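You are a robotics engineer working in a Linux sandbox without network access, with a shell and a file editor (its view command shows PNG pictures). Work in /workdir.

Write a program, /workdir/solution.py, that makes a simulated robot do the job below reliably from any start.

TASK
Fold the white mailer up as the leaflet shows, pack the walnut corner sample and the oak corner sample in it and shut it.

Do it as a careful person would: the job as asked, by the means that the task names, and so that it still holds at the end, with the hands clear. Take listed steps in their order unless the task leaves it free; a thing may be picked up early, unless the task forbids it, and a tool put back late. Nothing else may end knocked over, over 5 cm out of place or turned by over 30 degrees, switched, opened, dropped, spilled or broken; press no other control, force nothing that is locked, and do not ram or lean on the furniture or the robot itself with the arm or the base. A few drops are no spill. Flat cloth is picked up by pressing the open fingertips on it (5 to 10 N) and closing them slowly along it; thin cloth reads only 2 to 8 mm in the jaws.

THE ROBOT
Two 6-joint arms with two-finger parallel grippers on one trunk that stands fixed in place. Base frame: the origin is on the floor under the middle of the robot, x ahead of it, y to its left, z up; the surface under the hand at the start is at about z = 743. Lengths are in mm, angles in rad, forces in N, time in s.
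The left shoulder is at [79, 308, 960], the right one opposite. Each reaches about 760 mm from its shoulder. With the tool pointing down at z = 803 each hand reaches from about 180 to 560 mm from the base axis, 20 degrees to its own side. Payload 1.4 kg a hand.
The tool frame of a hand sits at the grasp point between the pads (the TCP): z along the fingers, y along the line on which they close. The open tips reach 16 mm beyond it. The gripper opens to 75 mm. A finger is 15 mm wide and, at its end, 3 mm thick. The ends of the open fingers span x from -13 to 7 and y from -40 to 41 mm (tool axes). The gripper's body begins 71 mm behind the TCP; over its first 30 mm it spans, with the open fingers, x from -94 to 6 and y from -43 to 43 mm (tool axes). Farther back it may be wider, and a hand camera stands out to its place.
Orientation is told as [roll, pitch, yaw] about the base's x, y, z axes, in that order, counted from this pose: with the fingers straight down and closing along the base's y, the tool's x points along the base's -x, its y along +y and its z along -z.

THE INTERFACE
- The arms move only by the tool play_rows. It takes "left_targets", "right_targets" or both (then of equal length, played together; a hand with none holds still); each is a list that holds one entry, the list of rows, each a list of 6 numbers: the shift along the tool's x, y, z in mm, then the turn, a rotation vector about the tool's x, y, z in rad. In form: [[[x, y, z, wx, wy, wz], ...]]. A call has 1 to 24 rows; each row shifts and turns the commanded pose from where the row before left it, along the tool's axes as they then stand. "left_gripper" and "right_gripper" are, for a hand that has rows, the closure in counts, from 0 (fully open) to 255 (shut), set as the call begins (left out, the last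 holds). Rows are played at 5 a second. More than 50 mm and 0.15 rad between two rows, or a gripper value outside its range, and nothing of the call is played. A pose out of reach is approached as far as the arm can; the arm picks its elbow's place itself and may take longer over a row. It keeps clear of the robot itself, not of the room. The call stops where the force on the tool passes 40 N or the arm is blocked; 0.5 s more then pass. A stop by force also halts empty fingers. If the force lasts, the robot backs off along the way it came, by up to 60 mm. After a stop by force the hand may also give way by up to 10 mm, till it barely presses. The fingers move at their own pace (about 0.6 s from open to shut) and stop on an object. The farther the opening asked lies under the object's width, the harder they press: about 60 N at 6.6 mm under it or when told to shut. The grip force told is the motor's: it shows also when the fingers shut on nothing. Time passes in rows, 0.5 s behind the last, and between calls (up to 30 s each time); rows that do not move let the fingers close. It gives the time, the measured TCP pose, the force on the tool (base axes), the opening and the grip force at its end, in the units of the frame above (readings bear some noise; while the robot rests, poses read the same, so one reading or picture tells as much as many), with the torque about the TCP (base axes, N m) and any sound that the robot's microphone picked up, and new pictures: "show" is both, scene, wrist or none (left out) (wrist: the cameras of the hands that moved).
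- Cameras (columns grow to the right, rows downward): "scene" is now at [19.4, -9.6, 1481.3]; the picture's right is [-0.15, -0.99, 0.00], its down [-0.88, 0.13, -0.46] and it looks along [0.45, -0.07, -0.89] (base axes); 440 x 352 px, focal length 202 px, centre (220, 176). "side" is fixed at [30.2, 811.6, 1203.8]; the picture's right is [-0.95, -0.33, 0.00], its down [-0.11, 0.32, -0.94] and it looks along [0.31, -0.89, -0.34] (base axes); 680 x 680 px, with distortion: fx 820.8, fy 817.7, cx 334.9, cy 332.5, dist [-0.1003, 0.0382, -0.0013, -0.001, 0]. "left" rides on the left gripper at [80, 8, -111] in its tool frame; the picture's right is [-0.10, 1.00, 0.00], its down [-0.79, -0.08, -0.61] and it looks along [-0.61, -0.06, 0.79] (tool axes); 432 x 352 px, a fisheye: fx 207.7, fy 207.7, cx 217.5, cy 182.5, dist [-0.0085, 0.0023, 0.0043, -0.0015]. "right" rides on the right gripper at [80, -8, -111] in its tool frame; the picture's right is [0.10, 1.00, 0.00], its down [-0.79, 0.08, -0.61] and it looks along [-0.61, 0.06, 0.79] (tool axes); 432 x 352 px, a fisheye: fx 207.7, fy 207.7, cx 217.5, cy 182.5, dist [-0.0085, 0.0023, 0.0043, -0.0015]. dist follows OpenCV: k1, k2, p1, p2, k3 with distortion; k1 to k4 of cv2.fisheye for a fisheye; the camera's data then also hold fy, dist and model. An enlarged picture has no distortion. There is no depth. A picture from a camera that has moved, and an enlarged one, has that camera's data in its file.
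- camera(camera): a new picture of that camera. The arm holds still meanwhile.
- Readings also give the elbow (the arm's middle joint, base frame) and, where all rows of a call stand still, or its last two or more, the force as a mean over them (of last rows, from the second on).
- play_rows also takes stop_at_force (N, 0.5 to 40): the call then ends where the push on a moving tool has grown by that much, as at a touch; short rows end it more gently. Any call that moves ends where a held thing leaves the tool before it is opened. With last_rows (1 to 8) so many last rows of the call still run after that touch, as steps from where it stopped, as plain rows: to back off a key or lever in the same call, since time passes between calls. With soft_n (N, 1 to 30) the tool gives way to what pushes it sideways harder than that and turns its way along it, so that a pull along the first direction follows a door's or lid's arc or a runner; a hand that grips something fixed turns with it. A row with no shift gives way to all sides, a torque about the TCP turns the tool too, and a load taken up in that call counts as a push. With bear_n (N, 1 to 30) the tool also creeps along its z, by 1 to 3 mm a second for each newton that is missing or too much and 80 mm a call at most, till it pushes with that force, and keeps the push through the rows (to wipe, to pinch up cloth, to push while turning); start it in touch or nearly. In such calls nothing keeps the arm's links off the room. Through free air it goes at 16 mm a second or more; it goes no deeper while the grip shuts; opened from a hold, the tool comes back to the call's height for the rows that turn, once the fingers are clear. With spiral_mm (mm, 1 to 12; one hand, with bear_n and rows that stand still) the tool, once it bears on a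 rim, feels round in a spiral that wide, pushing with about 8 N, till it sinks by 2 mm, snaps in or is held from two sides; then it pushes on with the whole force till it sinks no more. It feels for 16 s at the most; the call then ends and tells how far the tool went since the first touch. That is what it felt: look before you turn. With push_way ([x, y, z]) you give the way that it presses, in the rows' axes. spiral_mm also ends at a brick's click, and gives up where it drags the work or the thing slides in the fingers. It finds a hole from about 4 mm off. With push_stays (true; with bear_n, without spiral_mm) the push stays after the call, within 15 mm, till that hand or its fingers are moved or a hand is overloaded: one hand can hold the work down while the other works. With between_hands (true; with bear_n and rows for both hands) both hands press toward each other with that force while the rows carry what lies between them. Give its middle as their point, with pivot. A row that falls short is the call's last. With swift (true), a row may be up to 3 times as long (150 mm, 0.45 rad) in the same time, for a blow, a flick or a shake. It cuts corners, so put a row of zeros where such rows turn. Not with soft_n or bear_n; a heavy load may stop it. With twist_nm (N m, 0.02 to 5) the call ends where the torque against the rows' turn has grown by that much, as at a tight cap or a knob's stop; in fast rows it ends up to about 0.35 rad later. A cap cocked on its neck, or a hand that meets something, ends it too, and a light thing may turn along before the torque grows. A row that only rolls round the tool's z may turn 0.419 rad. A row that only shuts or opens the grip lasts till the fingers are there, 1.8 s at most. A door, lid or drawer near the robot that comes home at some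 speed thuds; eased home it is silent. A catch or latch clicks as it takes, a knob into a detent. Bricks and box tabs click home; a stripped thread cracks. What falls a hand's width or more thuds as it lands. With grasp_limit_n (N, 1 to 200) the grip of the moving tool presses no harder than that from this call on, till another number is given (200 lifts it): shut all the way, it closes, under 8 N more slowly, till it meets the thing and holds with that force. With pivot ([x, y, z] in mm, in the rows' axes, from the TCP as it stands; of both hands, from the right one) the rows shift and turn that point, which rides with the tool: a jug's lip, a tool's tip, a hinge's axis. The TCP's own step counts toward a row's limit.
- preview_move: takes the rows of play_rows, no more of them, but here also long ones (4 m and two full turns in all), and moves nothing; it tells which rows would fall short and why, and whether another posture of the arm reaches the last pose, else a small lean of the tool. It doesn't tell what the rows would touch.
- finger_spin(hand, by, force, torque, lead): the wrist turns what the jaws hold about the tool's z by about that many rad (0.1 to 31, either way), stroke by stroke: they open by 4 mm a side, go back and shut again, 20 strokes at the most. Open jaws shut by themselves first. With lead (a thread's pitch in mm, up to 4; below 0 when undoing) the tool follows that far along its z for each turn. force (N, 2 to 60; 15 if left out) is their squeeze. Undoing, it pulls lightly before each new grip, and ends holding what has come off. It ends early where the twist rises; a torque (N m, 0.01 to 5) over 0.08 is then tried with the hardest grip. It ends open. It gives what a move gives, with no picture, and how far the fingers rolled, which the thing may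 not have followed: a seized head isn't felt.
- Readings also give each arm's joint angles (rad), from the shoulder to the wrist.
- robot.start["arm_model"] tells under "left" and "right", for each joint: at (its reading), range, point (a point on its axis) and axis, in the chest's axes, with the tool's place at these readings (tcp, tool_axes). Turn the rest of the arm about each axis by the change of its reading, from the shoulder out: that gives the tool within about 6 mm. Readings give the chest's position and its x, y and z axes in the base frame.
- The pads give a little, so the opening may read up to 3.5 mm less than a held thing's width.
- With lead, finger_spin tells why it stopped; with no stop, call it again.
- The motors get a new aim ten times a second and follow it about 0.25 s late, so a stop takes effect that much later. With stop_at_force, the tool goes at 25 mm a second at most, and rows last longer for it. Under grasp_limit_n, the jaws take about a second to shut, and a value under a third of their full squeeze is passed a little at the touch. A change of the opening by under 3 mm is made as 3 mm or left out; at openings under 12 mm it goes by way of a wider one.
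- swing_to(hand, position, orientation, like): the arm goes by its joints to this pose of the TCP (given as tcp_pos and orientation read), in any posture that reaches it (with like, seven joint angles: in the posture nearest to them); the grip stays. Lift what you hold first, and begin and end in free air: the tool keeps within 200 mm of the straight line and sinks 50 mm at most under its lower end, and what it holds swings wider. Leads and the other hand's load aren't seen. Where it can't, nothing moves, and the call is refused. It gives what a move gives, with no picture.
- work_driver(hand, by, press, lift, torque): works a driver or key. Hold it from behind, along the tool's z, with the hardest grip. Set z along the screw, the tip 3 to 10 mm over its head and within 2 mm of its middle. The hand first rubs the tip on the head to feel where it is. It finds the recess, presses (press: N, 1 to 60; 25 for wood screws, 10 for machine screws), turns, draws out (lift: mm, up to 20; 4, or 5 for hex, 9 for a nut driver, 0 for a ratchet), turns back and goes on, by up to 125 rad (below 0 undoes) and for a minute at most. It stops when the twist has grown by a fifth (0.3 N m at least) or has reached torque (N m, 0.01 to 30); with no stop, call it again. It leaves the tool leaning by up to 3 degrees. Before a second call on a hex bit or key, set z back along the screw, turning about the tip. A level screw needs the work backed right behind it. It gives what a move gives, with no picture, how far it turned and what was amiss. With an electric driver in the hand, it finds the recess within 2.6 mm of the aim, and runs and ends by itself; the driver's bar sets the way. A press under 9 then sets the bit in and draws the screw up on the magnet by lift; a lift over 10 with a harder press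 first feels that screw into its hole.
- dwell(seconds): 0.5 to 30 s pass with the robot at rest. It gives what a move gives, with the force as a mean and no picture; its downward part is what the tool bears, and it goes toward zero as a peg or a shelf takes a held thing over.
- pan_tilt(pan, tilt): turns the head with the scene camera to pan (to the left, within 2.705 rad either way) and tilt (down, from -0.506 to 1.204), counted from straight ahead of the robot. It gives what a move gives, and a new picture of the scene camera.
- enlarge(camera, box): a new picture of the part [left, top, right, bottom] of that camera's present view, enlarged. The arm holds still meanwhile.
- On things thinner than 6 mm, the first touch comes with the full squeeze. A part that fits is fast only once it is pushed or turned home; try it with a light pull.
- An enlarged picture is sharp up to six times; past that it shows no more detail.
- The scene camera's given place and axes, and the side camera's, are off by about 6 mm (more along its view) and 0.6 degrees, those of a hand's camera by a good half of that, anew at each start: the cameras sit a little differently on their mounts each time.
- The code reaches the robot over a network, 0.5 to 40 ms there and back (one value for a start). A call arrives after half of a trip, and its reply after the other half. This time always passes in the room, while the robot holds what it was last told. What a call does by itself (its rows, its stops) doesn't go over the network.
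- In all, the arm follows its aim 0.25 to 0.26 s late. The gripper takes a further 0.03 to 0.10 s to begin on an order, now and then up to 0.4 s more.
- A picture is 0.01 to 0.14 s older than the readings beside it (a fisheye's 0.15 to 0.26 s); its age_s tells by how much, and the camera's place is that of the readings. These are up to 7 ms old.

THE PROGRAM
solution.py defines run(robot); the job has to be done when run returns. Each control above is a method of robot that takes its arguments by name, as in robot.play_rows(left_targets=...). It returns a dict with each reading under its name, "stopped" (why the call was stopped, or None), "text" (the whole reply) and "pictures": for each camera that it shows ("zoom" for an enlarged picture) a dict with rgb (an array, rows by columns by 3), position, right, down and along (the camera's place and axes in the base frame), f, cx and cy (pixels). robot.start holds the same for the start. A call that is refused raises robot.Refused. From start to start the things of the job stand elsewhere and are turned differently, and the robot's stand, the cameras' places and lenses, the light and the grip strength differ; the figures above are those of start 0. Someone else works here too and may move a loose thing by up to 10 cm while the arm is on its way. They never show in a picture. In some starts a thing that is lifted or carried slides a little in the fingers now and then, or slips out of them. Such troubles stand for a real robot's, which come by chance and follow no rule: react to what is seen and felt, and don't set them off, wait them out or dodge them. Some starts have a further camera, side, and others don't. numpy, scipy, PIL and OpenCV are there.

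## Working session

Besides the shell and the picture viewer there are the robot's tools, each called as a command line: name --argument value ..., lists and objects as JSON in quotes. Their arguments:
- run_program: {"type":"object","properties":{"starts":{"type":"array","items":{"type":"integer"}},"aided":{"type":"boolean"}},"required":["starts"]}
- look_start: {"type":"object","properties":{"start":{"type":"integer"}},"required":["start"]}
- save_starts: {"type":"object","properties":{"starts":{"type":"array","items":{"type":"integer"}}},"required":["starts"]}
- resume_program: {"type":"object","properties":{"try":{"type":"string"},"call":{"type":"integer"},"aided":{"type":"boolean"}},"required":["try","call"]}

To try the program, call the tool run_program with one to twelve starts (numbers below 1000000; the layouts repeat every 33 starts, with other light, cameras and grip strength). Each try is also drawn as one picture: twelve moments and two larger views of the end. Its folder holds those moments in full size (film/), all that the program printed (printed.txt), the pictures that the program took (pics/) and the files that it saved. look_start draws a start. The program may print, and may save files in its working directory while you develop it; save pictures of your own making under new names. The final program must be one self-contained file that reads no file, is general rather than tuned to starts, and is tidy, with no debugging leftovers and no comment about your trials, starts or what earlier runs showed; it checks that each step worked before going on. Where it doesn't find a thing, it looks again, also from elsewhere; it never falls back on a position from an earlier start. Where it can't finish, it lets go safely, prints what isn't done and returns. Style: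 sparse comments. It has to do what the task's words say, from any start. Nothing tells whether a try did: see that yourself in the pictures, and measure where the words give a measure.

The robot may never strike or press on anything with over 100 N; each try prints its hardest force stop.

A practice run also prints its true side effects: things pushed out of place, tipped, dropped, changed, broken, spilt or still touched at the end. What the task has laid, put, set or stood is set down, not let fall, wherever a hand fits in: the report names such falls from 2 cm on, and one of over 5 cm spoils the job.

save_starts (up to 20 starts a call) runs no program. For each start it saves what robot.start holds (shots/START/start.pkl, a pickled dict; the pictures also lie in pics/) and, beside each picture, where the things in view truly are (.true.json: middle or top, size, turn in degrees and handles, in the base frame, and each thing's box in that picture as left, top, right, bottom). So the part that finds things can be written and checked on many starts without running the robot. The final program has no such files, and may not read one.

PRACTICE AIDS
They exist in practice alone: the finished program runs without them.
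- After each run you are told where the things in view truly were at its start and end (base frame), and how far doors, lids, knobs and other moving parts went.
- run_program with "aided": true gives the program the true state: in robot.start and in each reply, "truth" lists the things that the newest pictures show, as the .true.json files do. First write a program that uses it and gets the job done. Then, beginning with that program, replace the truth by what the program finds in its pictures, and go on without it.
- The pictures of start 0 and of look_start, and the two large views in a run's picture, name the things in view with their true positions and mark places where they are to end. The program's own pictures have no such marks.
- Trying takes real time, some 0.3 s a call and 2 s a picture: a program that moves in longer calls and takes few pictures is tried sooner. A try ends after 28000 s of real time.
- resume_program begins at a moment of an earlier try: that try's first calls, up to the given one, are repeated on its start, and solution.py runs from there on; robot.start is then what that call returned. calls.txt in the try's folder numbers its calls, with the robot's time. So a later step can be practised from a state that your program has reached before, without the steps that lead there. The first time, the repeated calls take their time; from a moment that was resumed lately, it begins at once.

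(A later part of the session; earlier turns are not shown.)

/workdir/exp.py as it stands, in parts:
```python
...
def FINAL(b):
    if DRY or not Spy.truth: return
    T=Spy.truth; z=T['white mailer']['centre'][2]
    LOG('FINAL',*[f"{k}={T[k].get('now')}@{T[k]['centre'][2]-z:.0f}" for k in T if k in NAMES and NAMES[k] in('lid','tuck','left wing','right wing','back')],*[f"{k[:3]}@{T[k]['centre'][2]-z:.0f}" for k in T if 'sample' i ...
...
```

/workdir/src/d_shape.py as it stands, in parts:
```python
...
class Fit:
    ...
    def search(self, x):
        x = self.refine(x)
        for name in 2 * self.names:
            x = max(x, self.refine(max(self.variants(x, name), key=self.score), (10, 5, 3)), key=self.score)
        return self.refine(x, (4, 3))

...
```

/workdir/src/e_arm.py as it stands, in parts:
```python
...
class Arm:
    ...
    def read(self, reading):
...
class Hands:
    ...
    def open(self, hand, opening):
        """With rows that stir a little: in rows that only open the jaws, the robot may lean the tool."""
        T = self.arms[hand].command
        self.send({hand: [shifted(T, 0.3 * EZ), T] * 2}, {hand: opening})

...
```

run_program --starts '[19,21,23,27,0,1,2,3]' --aided true

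```text
start 19: the program ran to its end; ended at 1480 s after 875 calls; force stops 0; side effects: none; picture: runs/134_start19/film.png
truly, at the start (base frame, mm): white mailer middle [346.0, 83.0, 746.0], turned -81.0 degrees; walnut corner sample middle [447.0, 436.0, 754.0], turned 119.0 degrees; white mailer inside top [350.0, 84.0, 747.0], turned -81.0 degrees; oak corner sample middle [484.0, -266.0, 754.0], turned -152.0 degrees; white mailer left inner wall middle [313.0, 290.0, 746.0], turned to -0.0 degrees (shut 90.0, open 0.0); white mailer left wall top middle [318.0, 256.0, 746.0], turned to -0.0 degrees (shut 90.0, open 0.0); white mailer left outer wall middle [324.0, 221.0, 746.0], turned to 0.0 degrees (shut 90.0, open 0.0); white mailer left back ear middle [420.0, 232.0, 746.0], turned to 0.0 degrees (shut 90.0, open 0.0); white mailer right front ear middle [272.0, -65.0, 746.0], turned to -0.0 degrees (shut 90.0, open 0.0); white mailer left front ear middle [229.0, 201.0, 746.0], turned to -0.0 degrees (shut 90.0, open 0.0); white mailer left lid wing middle [521.0, 233.0, 746.0], turned to 0.0 degrees (shut 90.0, open 0.0); white mailer right wall top middle [374.0, -90.0, 746.0], turned to -0.0 degrees (shut 90.0, open 0.0); white mailer right outer wall middle [369.0, -55.0, 746.0], turned to 0.0 degrees (shut 90.0, open 0.0); white mailer right inner wall middle [380.0, -123.0, 746.0], turned to -0.0 degrees (shut 90.0, open 0.0); white mailer back wall middle [443.0, 99.0, 746.0], turned to 0.0 degrees (shut 90.0, open 0.0); white mailer front wall middle [250.0, 67.0, 746.0], turned to 0.0 degrees (shut 90.0, open 0.0)
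truly, at the end (base frame, mm): white mailer middle [406.0, 77.0, 746.0], turned -79.0 degrees; walnut corner sample middle [406.0, 51.0, 757.0], turned 13.0 degrees; white mailer inside top [410.0, 78.0, 747.0], turned -79.0 degrees; oak corner sample middle [419.0, 96.0, 757.0], turned -169.0 degrees; shirt mount middle [249.0, 733.0, 743.0], turned -83.0 degrees; white mailer left wall top middle [386.0, 180.0, 809.0], turned to 92.2 degrees (shut 90.0, open 0.0); white mailer left front ear middle [350.0, 173.0, 777.0], turned to 89.6 degrees (shut 90.0, open 0.0); white mailer left outer wall middle [386.0, 184.0, 778.0], turned to 89.6 degrees (shut 90.0, open 0.0); white mailer left inner wall middle [387.0, 177.0, 778.0], turned to 87.2 degrees (shut 90.0, open 0.0); white mailer left lid wing middle [388.0, 172.0, 783.0], turned to 90.9 degrees (shut 90.0, open 0.0); white mailer left back ear middle [422.0, 187.0, 776.0], turned to 89.6 degrees (shut 90.0, open 0.0); white mailer right front ear middle [389.0, -33.0, 777.0], turned to 89.6 degrees (shut 90.0, open 0.0); white mailer right wall top middle [426.0, -26.0, 809.0], turned to 91.8 degrees (shut 90.0, open 0.0); white mailer right outer wall middle [426.0, -30.0, 778.0], turned to 89.6 degrees (shut 90.0, open 0.0)
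truly, parts that move: white mailer left inner wall turns from 90 (shut) to 0 (open) degrees: -0 at the start, -0 to 109.1 on the way, 87.2 at the end; white mailer left wall top turns from 90 (shut) to 0 (open) degrees: -0 at the start, -0 to 98.7 on the way, 92.2 at the end; white mailer left outer wall turns from 90 (shut) to 0 (open) degrees: 0 at the start, -0.1 to 90.8 on the way, 89.6 at the end; white mailer left back ear turns from 90 (shut) to 0 (open) degrees: 0 at the start, -11.3 to 132.5 on the way, 89.6 at the end; white mailer right front ear turns from 90 (shut) to 0 (open) degrees: -0 at the start, -5.7 to 152.7 on the way, 89.6 at the end; white mailer left front ear turns from 90 (shut) to 0 (open) degrees: -0 at the start, -5.7 to 111.3 on the way, 89.6 at the end; white mailer left lid wing turns from 90 (shut) to 0 (open) degrees: 0 at the start, -11.7 to 172 on the way, 90.9 at the end; white mailer right wall top turns from 90 (shut) to 0 (open) degrees: -0 at the start, -0 to 98.4 on the way, 91.8 at the end

start 21: the program ran to its end; ended at 1504 s after 867 calls; force stops 2, the hardest at 44 N; side effects: none; picture: runs/134_start21/film.png
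truly, at the start (base frame, mm): white mailer middle [437.0, 242.0, 757.0], turned -49.0 degrees; walnut corner sample middle [477.0, 590.0, 765.0], turned 65.0 degrees; white mailer inside top [440.0, 245.0, 758.0], turned -49.0 degrees; oak corner sample middle [615.0, -68.0, 765.0], turned -18.0 degrees; white mailer left inner wall middle [299.0, 399.0, 757.0], turned to -0.0 degrees (shut 90.0, open 0.0); white mailer left wall top middle [322.0, 373.0, 757.0], turned to -0.0 degrees (shut 90.0, open 0.0); shirt mount middle [-1.0, 686.0, 754.0], turned -53.0 degrees; white mailer left outer wall middle [344.0, 347.0, 757.0], turned to 0.0 degrees (shut 90.0, open 0.0); white mailer left front ear middle [275.0, 280.0, 757.0], turned to -0.0 degrees (shut 90.0, open 0.0); white mailer left back ear middle [421.0, 407.0, 757.0], turned to 0.0 degrees (shut 90.0, open 0.0); white mailer left lid wing middle [505.0, 462.0, 757.0], turned to 0.0 degrees (shut 90.0, open 0.0); white mailer front wall middle [363.0, 177.0, 757.0], turned to 0.0 degrees (shut 90.0, open 0.0); shirt chart middle [261.0, 950.0, 879.0], turned -53.0 degrees
truly, at the end (base frame, mm): white mailer middle [389.0, 182.0, 757.0], turned -74.0 degrees; walnut corner sample middle [394.0, 163.0, 768.0], turned 16.0 degrees; white mailer inside top [393.0, 183.0, 758.0], turned -74.0 degrees; oak corner sample middle [384.0, 209.0, 768.0], turned -161.0 degrees; white mailer left wall top middle [360.0, 284.0, 819.0], turned to 92.4 degrees (shut 90.0, open 0.0); white mailer left front ear middle [325.0, 274.0, 787.0], turned to 89.6 degrees (shut 90.0, open 0.0); white mailer left outer wall middle [360.0, 287.0, 788.0], turned to 89.6 degrees (shut 90.0, open 0.0); white mailer left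 inner wall middle [362.0, 280.0, 788.0], turned to 86.9 degrees (shut 90.0, open 0.0); white mailer left lid wing middle [363.0, 276.0, 794.0], turned to 89.1 degrees (shut 90.0, open 0.0); white mailer left back ear middle [395.0, 293.0, 787.0], turned to 89.6 degrees (shut 90.0, open 0.0); shirt mount middle [-1.0, 686.0, 754.0], turned -53.0 degrees; white mailer lid middle [390.0, 183.0, 817.0], turned to 91.5 degrees (shut 90.0, open 0.0); white mailer front wall middle [324.0, 164.0, 788.0], turned to 89.2 degrees (shut 90.0, open 0.0); white mailer tuck flap middle [328.0, 165.0, 787.0], turned to 88.1 degrees (shut 90.0, open 0.0); shirt chart middle [261.0, 950.0, 879.0], turned -53.0 degrees; white mailer back wall middle [453.0, 200.0, 788.0], turned to 90.6 degrees (shut 90.0, open 0.0)
truly, parts that move: white mailer left inner wall turns from 90 (shut) to 0 (open) degrees: -0 at the start, -0 to 112.6 on the way, 86.9 at the end; white mailer left wall top turns from 90 (shut) to 0 (open) degrees: -0 at the start, -0 to 99.6 on the way, 92.4 at the end; white mailer left outer wall turns from 90 (shut) to 0 (open) degrees: 0 at the start, -0.1 to 90.6 on the way, 89.6 at the end; white mailer left front ear turns from 90 (shut) to 0 (open) degrees: -0 at the start, -6.5 to 134.3 on the way, 89.6 at the end; white mailer left back ear turns from 90 (shut) to 0 (open) degrees: 0 at the start, -7.8 to 133.7 on the way, 89.6 at the end; white mailer left lid wing turns from 90 (shut) to 0 (open) degrees: 0 at the start, -9.4 to 172 on the way, 89.1 at the end; white mailer front wall turns from 90 (shut) to 0 (open) degrees: 0 at the start, 0 to 138 on the way, 89.2 at the end; white mailer back wall turns from 90 (shut) to 0 (open) degrees: -0 at the start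, -0 to 91.2 on the way, 90.6 at the end

start 23: the program ran to its end; ended at 1399 s after 859 calls; force stops 1, the hardest at 40 N; side effects: none; picture: runs/134_start23/film.png
truly, at the start (base frame, mm): white mailer middle [437.0, -105.0, 749.0], turned 16.0 degrees; walnut corner sample middle [615.0, 252.0, 757.0], turned -164.0 degrees; white mailer inside top [436.0, -101.0, 750.0], turned 16.0 degrees; oak corner sample middle [455.0, -456.0, 757.0], turned -176.0 degrees; white mailer left front ear middle [333.0, -235.0, 749.0], turned to -0.0 degrees (shut 90.0, open 0.0); white mailer left outer wall middle [302.0, -143.0, 749.0], turned to 0.0 degrees (shut 90.0, open 0.0); white mailer left wall top middle [268.0, -152.0, 749.0], turned to -0.0 degrees (shut 90.0, open 0.0); white mailer left inner wall middle [235.0, -161.0, 749.0], turned to -0.0 degrees (shut 90.0, open 0.0); white mailer front wall middle [463.0, -199.0, 749.0], turned to 0.0 degrees (shut 90.0, open 0.0); packing work board middle [453.0, -161.0, 743.0], turned -88.0 degrees; white mailer left back ear middle [281.0, -48.0, 749.0], turned to 0.0 degrees (shut 90.0, open 0.0); shirt mount middle [370.0, 592.0, 746.0], turned -91.0 degrees; white mailer back wall middle [410.0, -10.0, 749.0], turned to -0.0 degrees (shut 90.0, open 0.0); white mailer tuck flap middle [360.0, 172.0, 749.0], turned to -0.0 degrees (shut 90.0, open 0.0); white mailer right front ear middle [593.0, -162.0, 749.0], turned to -0.0 degrees (shut 90.0, open 0.0); white mailer left lid wing middle [268.0, 51.0, 749.0], turned to 0.0 degrees (shut 90.0, open 0.0)
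truly, at the end (base frame, mm): white mailer middle [403.0, -27.0, 749.0], turned -94.0 degrees; walnut corner sample middle [410.0, -5.0, 760.0], turned 175.0 degrees; white mailer inside top [407.0, -27.0, 750.0], turned -94.0 degrees; oak corner sample middle [401.0, -47.0, 760.0], turned -5.0 degrees; shirt mount middle [370.0, 592.0, 746.0], turned -91.0 degrees; white mailer left wall top middle [411.0, 78.0, 812.0], turned to 91.6 degrees (shut 90.0, open 0.0); white mailer left front ear middle [374.0, 81.0, 780.0], turned to 89.6 degrees (shut 90.0, open 0.0); white mailer left outer wall middle [411.0, 81.0, 781.0], turned to 89.6 degrees (shut 90.0, open 0.0); white mailer left inner wall middle [411.0, 74.0, 781.0], turned to 87.8 degrees (shut 90.0, open 0.0); white mailer left lid wing middle [411.0, 70.0, 786.0], turned to 89.1 degrees (shut 90.0, open 0.0); white mailer left back ear middle [447.0, 75.0, 779.0], turned to 89.6 degrees (shut 90.0, open 0.0); mailer leaflet middle [633.0, -460.0, 880.0], turned -88.0 degrees
truly, parts that move: white mailer left front ear turns from 90 (shut) to 0 (open) degrees: -0 at the start, -7 to 116 on the way, 89.6 at the end; white mailer left outer wall turns from 90 (shut) to 0 (open) degrees: 0 at the start, -0.1 to 90.5 on the way, 89.6 at the end; white mailer left wall top turns from 90 (shut) to 0 (open) degrees: -0 at the start, -0.2 to 98 on the way, 91.6 at the end; white mailer left inner wall turns from 90 (shut) to 0 (open) degrees: -0 at the start, -0 to 116.2 on the way, 87.8 at the end; white mailer front wall turns from 90 (shut) to 0 (open) degrees: 0 at the start, 0 to 138.2 on the way, 89.2 at the end; white mailer left back ear turns from 90 (shut) to 0 (open) degrees: 0 at the start, -10.6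 to 132.5 on the way, 89.6 at the end; white mailer back wall turns from 90 (shut) to 0 (open) degrees: -0 at the start, -0 to 91.2 on the way, 90.6 at the end; white mailer tuck flap turns from 90 (shut) to 0 (open) degrees: -0 at the start, -0 to 125.5 on the way, 88.1 at the end

start 27: the program ran to its end; ended at 1160 s after 675 calls; force stops 0; side effects: none; picture: runs/134_start27/film.png
truly, at the start (base frame, mm): white mailer middle [356.0, -41.0, 752.0], turned -90.0 degrees; walnut corner sample middle [670.0, 195.0, 761.0], turned -69.0 degrees; white mailer inside top [360.0, -41.0, 754.0], turned -90.0 degrees; oak corner sample middle [292.0, -321.0, 761.0], turned 17.0 degrees; white mailer right wall top middle [357.0, -216.0, 752.0], turned to -0.0 degrees (shut 90.0, open 0.0); white mailer right outer wall middle [356.0, -181.0, 752.0], turned to 0.0 degrees (shut 90.0, open 0.0); white mailer right inner wall middle [357.0, -250.0, 752.0], turned to -0.0 degrees (shut 90.0, open 0.0); white mailer right front ear middle [260.0, -176.0, 752.0], turned to -0.0 degrees (shut 90.0, open 0.0); packing work board middle [408.0, -158.0, 746.0], turned -101.0 degrees; white mailer right back ear middle [453.0, -175.0, 752.0], turned to 0.0 degrees (shut 90.0, open 0.0); white mailer front wall middle [258.0, -41.0, 752.0], turned to 0.0 degrees (shut 90.0, open 0.0); white mailer back wall middle [454.0, -40.0, 752.0], turned to -0.0 degrees (shut 90.0, open 0.0); white mailer right lid wing middle [552.0, -160.0, 752.0], turned to 0.0 degrees (shut 90.0, open 0.0); white mailer lid middle [550.0, -40.0, 752.0], turned to 0.0 degrees (shut 90.0, open 0.0); mailer leaflet middle [515.0, -490.0, 883.0], turned -101.0 degrees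; white mailer left outer wall middle [355.0, 99.0, 752.0], turned to 0.0 degrees (shut 90.0, open 0.0)
truly, at the end (base frame, mm): white mailer middle [366.0, -96.0, 752.0], turned -102.0 degrees; walnut corner sample middle [656.0, 260.0, 761.0], turned -120.0 degrees; white mailer inside top [370.0, -97.0, 754.0], turned -102.0 degrees; oak corner sample middle [290.0, -509.0, 761.0], turned 29.0 degrees; white mailer right inner wall middle [323.0, -300.0, 762.0], turned to 15.8 degrees (shut 90.0, open 0.0); white mailer right lid wing middle [410.0, -229.0, 882.0], turned to 0.7 degrees (shut 90.0, open 0.0); white mailer right wall top middle [330.0, -267.0, 753.0], turned to 0.6 degrees (shut 90.0, open 0.0); mailer leaflet middle [540.0, -488.0, 883.0], turned -101.0 degrees; white mailer right outer wall middle [337.0, -233.0, 752.0], turned to 0.6 degrees (shut 90.0, open 0.0); white mailer right front ear middle [308.0, -187.0, 783.0], turned to 97.8 degrees (shut 90.0, open 0.0); white mailer right back ear middle [381.0, -207.0, 783.0], turned to 90.0 degrees (shut 90.0, open 0.0); shirt mount middle [485.0, 628.0, 750.0], turned -103.0 degrees; white mailer tuck flap middle [438.0, -111.0, 973.0], turned to 0.1 degrees (shut 90.0, open 0.0); white mailer lid middle [435.0, -111.0, 880.0], turned to -1.4 degrees (shut 90.0, open 0.0); packing work board middle [409.0, -159.0, 746.0], turned -101.0 degrees; white mailer front wall middle [300.0, -83.0, 783.0], turned to 88.4 degrees (shut 90.0, open 0.0)
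truly, parts that move: white mailer right wall top turns from 90 (shut) to 0 (open) degrees: -0 at the start, -0.2 to 2.5 on the way, 0.6 at the end; white mailer right outer wall turns from 90 (shut) to 0 (open) degrees: 0 at the start, -0.1 to 2.8 on the way, 0.6 at the end; white mailer right inner wall turns from 90 (shut) to 0 (open) degrees: -0 at the start, -0.1 to 42.9 on the way, 15.8 at the end; white mailer right front ear turns from 90 (shut) to 0 (open) degrees: -0 at the start, -6.6 to 171.4 on the way, 97.8 at the end; white mailer right back ear turns from 90 (shut) to 0 (open) degrees: 0 at the start, -6.8 to 165.5 on the way, 90 at the end; white mailer front wall turns from 90 (shut) to 0 (open) degrees: 0 at the start, 0 to 138 on the way, 88.4 at the end; white mailer back wall turns from 90 (shut) to 0 (open) degrees: -0 at the start, -0 to 90.9 on the way, 89.1 at the end; white mailer right lid wing turns from 90 (shut) to 0 (open) degrees: 0 at the start, -1.4 to 1.3 on the way, 0.7 at the end

start 0: the program ran to its end; ended at 1256 s after 751 calls; force stops 0; side effects: none; picture: runs/134_start0/film.png
truly, at the start (base frame, mm): white mailer middle [316.0, -66.0, 754.0], turned -81.0 degrees; walnut corner sample middle [552.0, 163.0, 762.0], turned -167.0 degrees; white mailer inside top [320.0, -66.0, 755.0], turned -81.0 degrees; oak corner sample middle [503.0, -417.0, 762.0], turned 8.0 degrees; white mailer right outer wall middle [338.0, -205.0, 754.0], turned to 0.0 degrees (shut 90.0, open 0.0); white mailer right wall top middle [343.0, -239.0, 754.0], turned to -0.0 degrees (shut 90.0, open 0.0); white mailer right inner wall middle [348.0, -273.0, 754.0], turned to -0.0 degrees (shut 90.0, open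 0.0); white mailer right front ear middle [241.0, -214.0, 754.0], turned to -0.0 degrees (shut 90.0, open 0.0); white mailer right back ear middle [433.0, -185.0, 754.0], turned to 0.0 degrees (shut 90.0, open 0.0); packing work board middle [445.0, -148.0, 748.0], turned -81.0 degrees; white mailer front wall middle [220.0, -81.0, 754.0], turned to 0.0 degrees (shut 90.0, open 0.0); white mailer back wall middle [413.0, -51.0, 754.0], turned to 0.0 degrees (shut 90.0, open 0.0); shirt mount middle [265.0, 592.0, 751.0], turned -84.0 degrees; white mailer right lid wing middle [529.0, -156.0, 754.0], turned to 0.0 degrees (shut 90.0, open 0.0); white mailer lid middle [509.0, -37.0, 754.0], turned to -0.0 degrees (shut 90.0, open 0.0); white mailer left inner wall middle [285.0, 140.0, 754.0], turned to -0.0 degrees (shut 90.0, open 0.0)
truly, at the end (base frame, mm): white mailer middle [390.0, -24.0, 754.0], turned -95.0 degrees; walnut corner sample middle [395.0, -3.0, 765.0], turned 173.0 degrees; white mailer inside top [394.0, -24.0, 755.0], turned -95.0 degrees; oak corner sample middle [391.0, -47.0, 765.0], turned -5.0 degrees; shirt mount middle [265.0, 592.0, 751.0], turned -84.0 degrees; white mailer left wall top middle [400.0, 81.0, 817.0], turned to 91.3 degrees (shut 90.0, open 0.0); white mailer left front ear middle [364.0, 85.0, 784.0], turned to 89.6 degrees (shut 90.0, open 0.0); white mailer left outer wall middle [401.0, 85.0, 786.0], turned to 89.6 degrees (shut 90.0, open 0.0); white mailer left inner wall middle [400.0, 77.0, 786.0], turned to 88.0 degrees (shut 90.0, open 0.0); white mailer left lid wing middle [400.0, 73.0, 791.0], turned to 89.3 degrees (shut 90.0, open 0.0); white mailer left back ear middle [436.0, 78.0, 784.0], turned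 to 89.6 degrees (shut 90.0, open 0.0); white mailer right wall top middle [381.0, -128.0, 817.0], turned to 92.6 degrees (shut 90.0, open 0.0); white mailer right front ear middle [344.0, -125.0, 784.0], turned to 89.6 degrees (shut 90.0, open 0.0); white mailer right outer wall middle [380.0, -132.0, 786.0], turned to 89.6 degrees (shut 90.0, open 0.0); mailer leaflet middle [659.0, -423.0, 885.0], turned -81.0 degrees; white mailer right inner wall middle [381.0, -124.0, 785.0], turned to 86.8 degrees (shut 90.0, open 0.0)
truly, parts that move: white mailer right outer wall turns from 90 (shut) to 0 (open) degrees: 0 at the start, -0.1 to 90.4 on the way, 89.6 at the end; white mailer right wall top turns from 90 (shut) to 0 (open) degrees: -0 at the start, -0.2 to 98.4 on the way, 92.6 at the end; white mailer right inner wall turns from 90 (shut) to 0 (open) degrees: -0 at the start, -0 to 114.7 on the way, 86.8 at the end; white mailer right front ear turns from 90 (shut) to 0 (open) degrees: -0 at the start, -7 to 156.9 on the way, 89.6 at the end; white mailer right back ear turns from 90 (shut) to 0 (open) degrees: 0 at the start, -6.9 to 164.6 on the way, 89.6 at the end; white mailer front wall turns from 90 (shut) to 0 (open) degrees: 0 at the start, 0 to 138.2 on the way, 89.2 at the end; white mailer back wall turns from 90 (shut) to 0 (open) degrees: 0 at the start, 0 to 91.2 on the way, 90.6 at the end; white mailer right lid wing turns from 90 (shut) to 0 (open) degrees: 0 at the start, 0 to 172 on the way, 91.9 at the end

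start 1: the program ran to its end; ended at 1187 s after 704 calls; force stops 0; side effects: none; picture: runs/134_start1/film.png
truly, at the start (base frame, mm): white mailer middle [389.0, 83.0, 760.0], turned -73.0 degrees; walnut corner sample middle [482.0, 456.0, 768.0], turned 146.0 degrees; white mailer inside top [393.0, 84.0, 761.0], turned -73.0 degrees; oak corner sample middle [506.0, -196.0, 768.0], turned 76.0 degrees; shirt mount middle [212.0, 703.0, 757.0], turned -76.0 degrees; white mailer left inner wall middle [329.0, 283.0, 760.0], turned to -0.0 degrees (shut 90.0, open 0.0); white mailer left wall top middle [339.0, 250.0, 760.0], turned to -0.0 degrees (shut 90.0, open 0.0); white mailer left outer wall middle [349.0, 217.0, 760.0], turned to 0.0 degrees (shut 90.0, open 0.0); white mailer left front ear middle [258.0, 184.0, 760.0], turned to -0.0 degrees (shut 90.0, open 0.0); white mailer left back ear middle [443.0, 239.0, 760.0], turned to 0.0 degrees (shut 90.0, open 0.0); white mailer right inner wall middle [449.0, -118.0, 760.0], turned to -0.0 degrees (shut 90.0, open 0.0); white mailer right front ear middle [335.0, -74.0, 760.0], turned to -0.0 degrees (shut 90.0, open 0.0); white mailer right wall top middle [439.0, -85.0, 760.0], turned to -0.0 degrees (shut 90.0, open 0.0)
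truly, at the end (base frame, mm): white mailer middle [426.0, 97.0, 760.0], turned -80.0 degrees; walnut corner sample middle [427.0, 120.0, 771.0], turned -171.0 degrees; white mailer inside top [430.0, 97.0, 761.0], turned -80.0 degrees; oak corner sample middle [436.0, 77.0, 771.0], turned 9.0 degrees; shirt mount middle [212.0, 703.0, 757.0], turned -76.0 degrees; white mailer left wall top middle [408.0, 200.0, 823.0], turned to 92.2 degrees (shut 90.0, open 0.0); white mailer left front ear middle [372.0, 194.0, 791.0], turned to 89.6 degrees (shut 90.0, open 0.0); white mailer left outer wall middle [408.0, 204.0, 792.0], turned to 89.6 degrees (shut 90.0, open 0.0); white mailer left inner wall middle [409.0, 197.0, 792.0], turned to 87.2 degrees (shut 90.0, open 0.0); white mailer left lid wing middle [410.0, 193.0, 797.0], turned to 89.1 degrees (shut 90.0, open 0.0); white mailer left back ear middle [444.0, 206.0, 790.0], turned to 89.6 degrees (shut 90.0, open 0.0); white mailer right front ear middle [407.0, -13.0, 791.0], turned to 89.6 degrees (shut 90.0, open 0.0); white mailer right wall top middle [444.0, -7.0, 823.0], turned to 82.3 degrees (shut 90.0, open 0.0); white mailer right outer wall middle [444.0, -10.0, 792.0], turned to 89.6 degrees (shut 90.0, open 0.0)
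truly, parts that move: white mailer left inner wall turns from 90 (shut) to 0 (open) degrees: -0 at the start, -0 to 111.4 on the way, 87.2 at the end; white mailer left wall top turns from 90 (shut) to 0 (open) degrees: -0 at the start, -0.5 to 98.9 on the way, 92.2 at the end; white mailer left outer wall turns from 90 (shut) to 0 (open) degrees: 0 at the start, -0.1 to 90.5 on the way, 89.6 at the end; white mailer left front ear turns from 90 (shut) to 0 (open) degrees: -0 at the start, -7.3 to 110.6 on the way, 89.6 at the end; white mailer left back ear turns from 90 (shut) to 0 (open) degrees: 0 at the start, -7.2 to 135.8 on the way, 89.6 at the end; white mailer right inner wall turns from 90 (shut) to 0 (open) degrees: -0 at the start, -0 to 113.7 on the way, 96.9 at the end; white mailer right front ear turns from 90 (shut) to 0 (open) degrees: -0 at the start, -7.3 to 157.5 on the way, 89.6 at the end; white mailer right wall top turns from 90 (shut) to 0 (open) degrees: -0 at the start, -0 to 98.9 on the way, 82.3 at the end

start 2: the program ran to its end; ended at 1134 s after 673 calls; force stops 0; side effects: none; picture: runs/134_start2/film.png
truly, at the start (base frame, mm): white mailer middle [434.0, -111.0, 746.0], turned -101.0 degrees; walnut corner sample middle [643.0, 77.0, 755.0], turned 129.0 degrees; white mailer inside top [438.0, -112.0, 748.0], turned -101.0 degrees; oak corner sample middle [422.0, -443.0, 755.0], turned -79.0 degrees; white mailer right front ear middle [313.0, -224.0, 746.0], turned to -0.0 degrees (shut 90.0, open 0.0); white mailer right outer wall middle [406.0, -248.0, 746.0], turned to 0.0 degrees (shut 90.0, open 0.0); white mailer right wall top middle [399.0, -282.0, 746.0], turned to -0.0 degrees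 (shut 90.0, open 0.0); white mailer right inner wall middle [393.0, -316.0, 746.0], turned to -0.0 degrees (shut 90.0, open 0.0); white mailer front wall middle [338.0, -91.0, 746.0], turned to 0.0 degrees (shut 90.0, open 0.0); white mailer right back ear middle [502.0, -262.0, 746.0], turned to 0.0 degrees (shut 90.0, open 0.0); shirt mount middle [490.0, 530.0, 744.0], turned -98.0 degrees; packing work board middle [527.0, -232.0, 740.0], turned -101.0 degrees; white mailer back wall middle [530.0, -130.0, 746.0], turned to 0.0 degrees (shut 90.0, open 0.0); white mailer left front ear middle [366.0, 41.0, 746.0], turned to -0.0 degrees (shut 90.0, open 0.0); white mailer right lid wing middle [602.0, -268.0, 746.0], turned to 0.0 degrees (shut 90.0, open 0.0); white mailer left outer wall middle [462.0, 26.0, 746.0], turned to 0.0 degrees (shut 90.0, open 0.0)
truly, at the end (base frame, mm): white mailer middle [445.0, 7.0, 746.0], turned -88.0 degrees; walnut corner sample middle [458.0, 28.0, 758.0], turned -178.0 degrees; white mailer inside top [449.0, 8.0, 748.0], turned -88.0 degrees; oak corner sample middle [446.0, -15.0, 758.0], turned 4.0 degrees; shirt mount middle [490.0, 530.0, 744.0], turned -98.0 degrees; white mailer left wall top middle [441.0, 112.0, 809.0], turned to 92.6 degrees (shut 90.0, open 0.0); white mailer left front ear middle [404.0, 111.0, 777.0], turned to 89.6 degrees (shut 90.0, open 0.0); white mailer left outer wall middle [441.0, 116.0, 778.0], turned to 89.6 degrees (shut 90.0, open 0.0); white mailer left inner wall middle [441.0, 109.0, 778.0], turned to 86.8 degrees (shut 90.0, open 0.0); white mailer left lid wing middle [441.0, 104.0, 783.0], turned to 89.5 degrees (shut 90.0, open 0.0); white mailer left back ear middle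 [477.0, 114.0, 776.0], turned to 89.6 degrees (shut 90.0, open 0.0); mailer leaflet middle [632.0, -564.0, 877.0], turned -101.0 degrees
truly, parts that move: white mailer right front ear turns from 90 (shut) to 0 (open) degrees: -0 at the start, -5.9 to 158 on the way, 89.6 at the end; white mailer right outer wall turns from 90 (shut) to 0 (open) degrees: 0 at the start, -0.1 to 90.4 on the way, 89.6 at the end; white mailer right wall top turns from 90 (shut) to 0 (open) degrees: -0 at the start, -0 to 99.3 on the way, 92.4 at the end; white mailer right inner wall turns from 90 (shut) to 0 (open) degrees: -0 at the start, -0 to 111.7 on the way, 87 at the end; white mailer front wall turns from 90 (shut) to 0 (open) degrees: 0 at the start, 0 to 137.7 on the way, 89.2 at the end; white mailer right back ear turns from 90 (shut) to 0 (open) degrees: 0 at the start, -8 to 162.4 on the way, 89.6 at the end; white mailer back wall turns from 90 (shut) to 0 (open) degrees: 0 at the start, 0 to 91.2 on the way, 90.6 at the end; white mailer left front ear turns from 90 (shut) to 0 (open) degrees: -0 at the start, -5.9 to 113.5 on the way, 89.6 at the end

start 3: the program ran to its end; ended at 1226 s after 725 calls; force stops 0; side effects: none; picture: runs/134_start3/film.png
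truly, at the start (base frame, mm): white mailer middle [444.0, -123.0, 746.0], turned -95.0 degrees; walnut corner sample middle [709.0, 222.0, 754.0], turned -22.0 degrees; white mailer inside top [448.0, -124.0, 747.0], turned -95.0 degrees; oak corner sample middle [451.0, -505.0, 754.0], turned -139.0 degrees; white mailer right front ear middle [336.0, -249.0, 746.0], turned to -0.0 degrees (shut 90.0, open 0.0); white mailer front wall middle [347.0, -115.0, 746.0], turned to 0.0 degrees (shut 90.0, open 0.0); white mailer right outer wall middle [431.0, -263.0, 746.0], turned to 0.0 degrees (shut 90.0, open 0.0); white mailer right wall top middle [428.0, -298.0, 746.0], turned to -0.0 degrees (shut 90.0, open 0.0); white mailer right inner wall middle [425.0, -332.0, 746.0], turned to -0.0 degrees (shut 90.0, open 0.0); white mailer right back ear middle [528.0, -266.0, 746.0], turned to 0.0 degrees (shut 90.0, open 0.0); white mailer back wall middle [542.0, -132.0, 746.0], turned to 0.0 degrees (shut 90.0, open 0.0); packing work board middle [550.0, -233.0, 740.0], turned -95.0 degrees; white mailer left front ear middle [360.0, 20.0, 746.0], turned to -0.0 degrees (shut 90.0, open 0.0); shirt mount middle [562.0, 532.0, 743.0], turned -101.0 degrees; white mailer left outer wall middle [457.0, 16.0, 746.0], turned to 0.0 degrees (shut 90.0, open 0.0); white mailer left wall top middle [460.0, 51.0, 746.0], turned to -0.0 degrees (shut 90.0, open 0.0)
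truly, at the end (base frame, mm): white mailer middle [442.0, -6.0, 746.0], turned -86.0 degrees; walnut corner sample middle [449.0, -28.0, 757.0], turned 95.0 degrees; white mailer inside top [446.0, -6.0, 747.0], turned -86.0 degrees; oak corner sample middle [446.0, 14.0, 757.0], turned -85.0 degrees; white mailer left wall top middle [435.0, 99.0, 809.0], turned to 91.8 degrees (shut 90.0, open 0.0); white mailer left front ear middle [398.0, 96.0, 777.0], turned to 89.6 degrees (shut 90.0, open 0.0); white mailer left outer wall middle [435.0, 102.0, 778.0], turned to 89.6 degrees (shut 90.0, open 0.0); white mailer left inner wall middle [435.0, 95.0, 778.0], turned to 87.6 degrees (shut 90.0, open 0.0); white mailer left lid wing middle [436.0, 90.0, 783.0], turned to 92.1 degrees (shut 90.0, open 0.0); white mailer left back ear middle [471.0, 101.0, 776.0], turned to 89.6 degrees (shut 90.0, open 0.0); shirt mount middle [562.0, 532.0, 743.0], turned -101.0 degrees
truly, parts that move: white mailer right front ear turns from 90 (shut) to 0 (open) degrees: -0 at the start, -5.9 to 162.5 on the way, 89.6 at the end; white mailer front wall turns from 90 (shut) to 0 (open) degrees: 0 at the start, 0 to 137.7 on the way, 89.2 at the end; white mailer right outer wall turns from 90 (shut) to 0 (open) degrees: 0 at the start, -0.1 to 90.5 on the way, 89.6 at the end; white mailer right wall top turns from 90 (shut) to 0 (open) degrees: -0 at the start, -0 to 99.8 on the way, 92.6 at the end; white mailer right inner wall turns from 90 (shut) to 0 (open) degrees: -0 at the start, -0 to 112.9 on the way, 86.7 at the end; white mailer right back ear turns from 90 (shut) to 0 (open) degrees: 0 at the start, -8.4 to 161.7 on the way, 89.6 at the end; white mailer back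 wall turns from 90 (shut) to 0 (open) degrees: 0 at the start, 0 to 91.2 on the way, 90.6 at the end; white mailer left front ear turns from 90 (shut) to 0 (open) degrees: -0 at the start, -5.9 to 114.4 on the way, 89.6 at the end
```

```bash
cd /workdir && cat > sm.py <<'E'
import sys,glob,re,collections
for d in sorted(glob.glob(f'/workdir/runs/{int(sys.argv[1]):03d}_*')):
    L=open(d+'/log.txt').read().split('\n'); c=collections.Counter(l.split('STAGE ')[1] for l in L if 'STAGE ' in l)
    print(d.split('/')[-1],{k:v for k,v in c.items() if v>1+('pack' in k or 'aside' in k)})
    ev=[re.sub(r"'|<lambda>:\d+, |:\d{3,4}",'',l)[:130] for l in L if re.search('TROUBLE|GAVE|CRASH|MOVED|BACK|CROWDED|REFUSED|FINAL|TILT|topple',l)]
    for e in ev[:7]+ev[7:][-2:]: print('   ',e)
E
python3 sm.py 134
```

```text
134_start0 {'fold the right wing': 2, 'fold the left wing': 2}
    [420] look (1,-1,-1) q86 TILT2 front=84 Lfe=89 Lbe=79 Louter=86 Linner=17 Rfe=103 Rinner=17 !Rfe=111 !Rbe=116 !Lbe=89
    [599] TROUBLE a move was cut short [<lambda>, turn_wing, fold_wing, squeeze_flap, move, _spy_send, send]
    [751] FINAL back wall=90.6@31 right lid wing=91.9@37 lid=91.5@60 left lid wing=89.3@37 tuck flap=88.1@30 wal@11 oak@11
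134_start1 {'slide the mailer within reach': 2}
    [704] FINAL back wall=90.6@32 left lid wing=89.1@37 lid=91.5@61 tuck flap=88.1@30 right lid wing=89.9@37 wal@11 oak@11
134_start19 {'slide the mailer within reach': 2, 'lock the left side': 2}
    [55] CROWDED right 532.57 [shift_sample, pick, reach]
    [67] TROUBLE a move was cut short [<lambda>, park, shift_sample, travel, move, _spy_send, send]
    [529] TROUBLE the tabs did not click [lock_left, seat_side]
    [538] BACK [  0.9 -43.3] 7.75
    [875] FINAL left lid wing=90.9@37 back wall=90.6@32 lid=91.5@61 tuck flap=88.1@30 right lid wing=90.4@37 wal@11 oak@11
134_start2 {}
    [673] FINAL back wall=90.6@32 right lid wing=92.1@37 left lid wing=89.5@37 lid=91.5@61 tuck flap=88.1@30 wal@12 oak@12
134_start21 {'slide the mailer within reach': 2, 'loosen the left wing': 2, 'lock the left side': 2, 'lock the right side': 2, 'fold the right wing': 2, 'pack the samples': 3}
    [415] TROUBLE a move was cut short [lock_left, roll_side, move, _spy_send, send]
    [552] TROUBLE a move was cut short [lock_right, seat_side, squeeze_side, move, _spy_send, send]
    [667] BACK [25.5  5.5] -4.6
    [867] FINAL left lid wing=89.1@37 back wall=90.6@31 lid=91.5@60 tuck flap=88.1@30 right lid wing=91.6@37 wal@11 oak@11
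134_start23 {'slide the mailer within reach': 4, 'pack the samples': 3}
    [142] CROWDED right 246.42 [<lambda>, slide, reach]
    [513] look (1,-2,-1) q89 TILT2 back=81 Lfe=83 Lbe=84 Rinner=17 !Lfe=90 !Rfe=119 !Rbe=108
    [541] BACK [ 11.1 -18.7] -5.9
    [679] TROUBLE a move was cut short [<lambda>, turn_wing, fold_wing, squeeze_flap, move, _spy_send, send]
    [690] BACK [24.3  1.6] 3.73
    [859] FINAL back wall=90.6@32 tuck flap=88.1@30 left lid wing=89.1@37 lid=91.5@61 right lid wing=90.6@37 wal@11 oak@11
134_start27 {'lock the left side': 2, 'lock the right side': 3}
    [502] TROUBLE the tabs did not click [lock_left, seat_side]
    [511] BACK [ 17.6 -77.5] 3.54
    [631] TROUBLE a move was cut short [lock_right, lift_side, reach, settle, _spy_send, send]
    [649] TROUBLE a move was cut short [lock_right, lift_side, reach, travel, move, _spy_send, send]
    [654] CROWDED right 1440.25 [withdraw, withdraw, rest]
    [667] TROUBLE a move was cut short [lock_right, lift_side, reach, travel, move, _spy_send, send]
    [672] CROWDED right 1405.18 [withdraw, withdraw, rest]
    [675] GAVE UP could not lock the right side
    [675] FINAL back wall=89.1@32 right lid wing=0.7@130 lid=-1.4@128 left lid wing=2.7@130 tuck flap=0.1@221 wal@9 oak@9
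134_start3 {'fold the left wing': 2, 'pack the samples': 3}
    [725] FINAL back wall=90.6@32 right lid wing=91.2@37 left lid wing=92.1@37 lid=91.5@61 tuck flap=88.0@30 wal@11 oak@11
```

```bash
cd /workdir && for s in 0 19 21 23 27; do grep -E "STOPPED|TEXT" runs/134_start$s/log.txt | grep -v "held thing" | cut -c1-190 | sed "s/^/$s /"; done; grep -n -i "click" runs/134_start1/log.txt runs/134_start19/log.txt runs/134_start27/log.txt runs/134_start2/log.txt | cut -c1-150; sed -n '/lock the right side/,/fold the left wing/p' runs/134_start1/log.txt | cut -c1-150; grep -n "class Spy" -A32 dev.py
```

```text
0 [435] TEXT heard: click, click
0 [515] TEXT heard: click, click
0 [539] TEXT the left forearm leant on something, up to 5 N
0 [540] TEXT the left forearm leant on something, up to 8 N
0 [542] TEXT the left forearm leant on something, up to 8 N
0 [543] TEXT the left forearm leant on something, up to 6 N
0 [544] TEXT the left forearm leant on something, up to 5 N
0 [569] TEXT the left forearm leant on something, up to 7 N
0 [570] TEXT the left forearm leant on something, up to 10 N
0 [571] TEXT the left forearm leant on something, up to 5 N
0 [598] TEXT the right forearm leant on something, up to 7 N
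0 [599] TEXT right hand out of reach, approached as far as the arm can: row 2 (row 2: the arm would meet the other arm; short by 11.0 mm and 0.035 rad)
0 [599] TEXT the right forearm leant on something, up to 4 N
0 [623] TEXT the right forearm leant on something, up to 8 N
0 [624] TEXT the right forearm leant on something, up to 8 N
0 [625] TEXT the right forearm leant on something, up to 6 N
19 [476] TEXT the right forearm leant on something, up to 7 N
19 [611] TEXT heard: click, click
19 [640] TEXT the right forearm leant on something, up to 4 N
19 [688] TEXT heard: click, click
19 [712] TEXT the left forearm leant on something, up to 5 N
19 [713] TEXT the left forearm leant on something, up to 8 N
19 [715] TEXT the left forearm leant on something, up to 10 N
19 [716] TEXT the left forearm leant on something, up to 10 N
19 [745] TEXT the right forearm leant on something, up to 4 N
19 [746] TEXT the right forearm leant on something, up to 7 N
21 [415] STOPPED stopped in row 4 (left hand): the force on the tool passed its limit a [-2.1, 2.3, 8.4] [-1.4, 0.5, 0.6]
21 [478] TEXT heard: click, click
21 [552] STOPPED stopped in row 3 (right hand): the force on the tool passed its limit  [0.0, -0.7, -0.3] [-2.9, -4.3, 0.4]
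21 [598] TEXT heard: click, click
21 [622] TEXT the left forearm leant on something, up to 10 N
21 [623] TEXT the left forearm leant on something, up to 11 N
21 [624] TEXT the left forearm leant on something, up to 18 N
21 [625] TEXT the left forearm leant on something, up to 13 N
21 [654] TEXT the left forearm leant on something, up to 13 N
21 [655] TEXT the left forearm leant on something, up to 4 N
21 [656] TEXT the left forearm leant on something, up to 12 N
21 [657] TEXT the left forearm leant on something, up to 6 N
21 [706] TEXT the right forearm leant on something, up to 4 N
21 [707] TEXT the right forearm leant on something, up to 5 N
23 [531] TEXT heard: click, click
23 [621] TEXT heard: click, click
23 [646] TEXT the left forearm leant on something, up to 4 N
23 [647] TEXT the left forearm leant on something, up to 7 N
23 [648] TEXT the left forearm leant on something, up to 9 N
23 [649] TEXT the left forearm leant on something, up to 5 N
23 [650] TEXT the left forearm leant on something, up to 6 N
23 [677] TEXT the right forearm leant on something, up to 6 N
23 [679] STOPPED stopped in row 3 (right hand): the force on the tool passed its limit  [0.9, 0.9, 0.0] [0.5, 0.3, 1.0]
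23 [679] TEXT the right forearm leant on something, up to 8 N
27 [468] TEXT the right forearm leant on something, up to 5 N
27 [470] TEXT the right forearm leant on something, up to 5 N
27 [583] TEXT heard: click, click
27 [606] TEXT the right forearm leant on something, up to 5 N
27 [627] TEXT right hand out of reach, approached as far as the arm can: row 7 (row 7: the arm would meet the robot's body; short by 1.0 mm and 0.07 rad)
27 [630] TEXT the right forearm leant on something, up to 13 N
27 [631] STOPPED stopped in row 2 (right hand): the arm was blocked (forearm on somethi [-2.5, 2.2, 5.7] [2.5, -1.9, -1.3]
27 [631] TEXT the right forearm leant on something, up to 18 N
27 [649] TEXT right hand out of reach, approached as far as the arm can: row 7 (row 7: the arm would meet the robot's body; short by 2.0 mm and 0.087 rad)
27 [667] TEXT right hand out of reach, approached as far as the arm can: row 7 (row 7: the arm would meet the robot's body; short by 2.0 mm and 0.087 rad)
runs/134_start1/log.txt:83:[443] TEXT heard: click, click
runs/134_start1/log.txt:92:[517] TEXT heard: click, click
runs/134_start19/log.txt:85:[529] TROUBLE the tabs did not click ['lock_left:2182', 'seat_side:1550']
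runs/134_start19/log.txt:98:[611] TEXT heard: click, click
runs/134_start19/log.txt:109:[688] TEXT heard: click, click
runs/134_start27/log.txt:79:[502] TROUBLE the tabs did not click ['lock_left:2182', 'seat_side:1550']
runs/134_start27/log.txt:91:[583] TEXT heard: click, click
runs/134_start2/log.txt:71:[420] TEXT heard: click, click
runs/134_start2/log.txt:79:[491] TEXT heard: click, click
[477] STAGE lock the right side
[489] look (0,0,0) q93
[492] look (0,0,0) q92
[500] STOPPED stopped in row 6 (right hand): the held thing left the tool; the comma [-1.6, -0.9, 5.0] [-0.2, 0.1, -0.4]
[502] STOPPED stopped in row 5 (right hand): the held thing left the tool; the comma [-1.8, -0.7, 6.2] [1.1, 1.9, 0.1]
[517] TEXT heard: click, click
[522] look (15,9,-1) q89 !Rinner=97 !Rtop=82
[522] STAGE fold the right wing
[539] TEXT the left forearm leant on something, up to 7 N
[540] STOPPED stopped in row 3 (right hand): the held thing left the tool; the comma [-0.3, 0.3, 3.0] [-1.8, 0.0, 0.8]
[540] TEXT the left forearm leant on something, up to 9 N
[542] TEXT the left forearm leant on something, up to 8 N
[543] TEXT the left forearm leant on something, up to 7 N
[544] TEXT the left forearm leant on something, up to 5 N
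[553] look (-1,-0,-1) q88 !Rinner=97 !Rtop=82
[553] STAGE fold the left wing
6:class Spy:
7-    n=0; truth={}; shots=[]
8-    def __init__(s,robot): s._r=robot; s.start=robot.start; s.Refused=robot.Refused; s.note(robot.start)
9-    def note(s,r):
10-        for t in r.get('truth') or []: Spy.truth[t['name'].replace('white mailer ','')]=dict(t,n=Spy.n)
11-    def __getattr__(s,k):
12-        f=getattr(s._r,k)
13-        def g(**a):
14-            Spy.n+=1; r=f(**a); s.note(r)
15-            if r.get('stopped'): LOG('STOPPED',r['stopped'][:70],r['left_force'],r['right_force'])
16-            if k=='play_rows':
17-                for l in r['text'].split('\n'):
18-                    if not l.startswith(('time','left_','right_','chest','head','stops so far','stopped in','left joints','right joints')) and l.strip(): LOG('TEXT',l[:220])
19-            return r
20-        return g
21-def CHECK(b,name):
22-    d={k:v for k,v in b.__dict__.items() if k!='robot'}
23-    pickle.dump((Spy.n,d),open(f'ck_{name}.pkl','wb')); LOG('CHECKPOINT',name)
24-def RESUME(robot,cls,path):
25-    n,d=pickle.load(open('/workdir/runs/'+path,'rb')); b=cls.__new__(cls); b.__dict__.update(d); b.robot=robot; Spy.n=n; b.plan=Plan()
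26-    for k,v in dict(astray=set(),samples=[],slots_filled=[],fixtures=np.zeros((1,3)),whites={},middle_y=0).items(): b.__dict__.setdefault(k,v)
27-    for h,a in list(b.arms.items()):
28-        x=Arm.__new__(Arm); x.__dict__.update(a); x.squeeze=0; b.arms[h]=x
29-    return b
30-def CHECK(b,name):
31-    d={k:v for k,v in b.__dict__.items() if k not in('robot','plan')}; d['scene']={**b.scene,'rgb':np.zeros((352,440,0))}; d['arms']={h:a.__dict__ for h,a in b.arms.items()}
32-    pickle.dump((Spy.n,d),open(f'ck_{name}.pkl','wb'))
33-    if isinstance(name,str): LOG('CHECKPOINT',name)
34-def SNAP(b,label,cam='side',at=(20,0,50),half=210):
35-    from PIL import Image, ImageDraw
36-    n0=Spy.n
37-    if cam=='side':
38-        if not hasattr(b,'side'): b.side=b.robot.start['pictures'].get('side')
```

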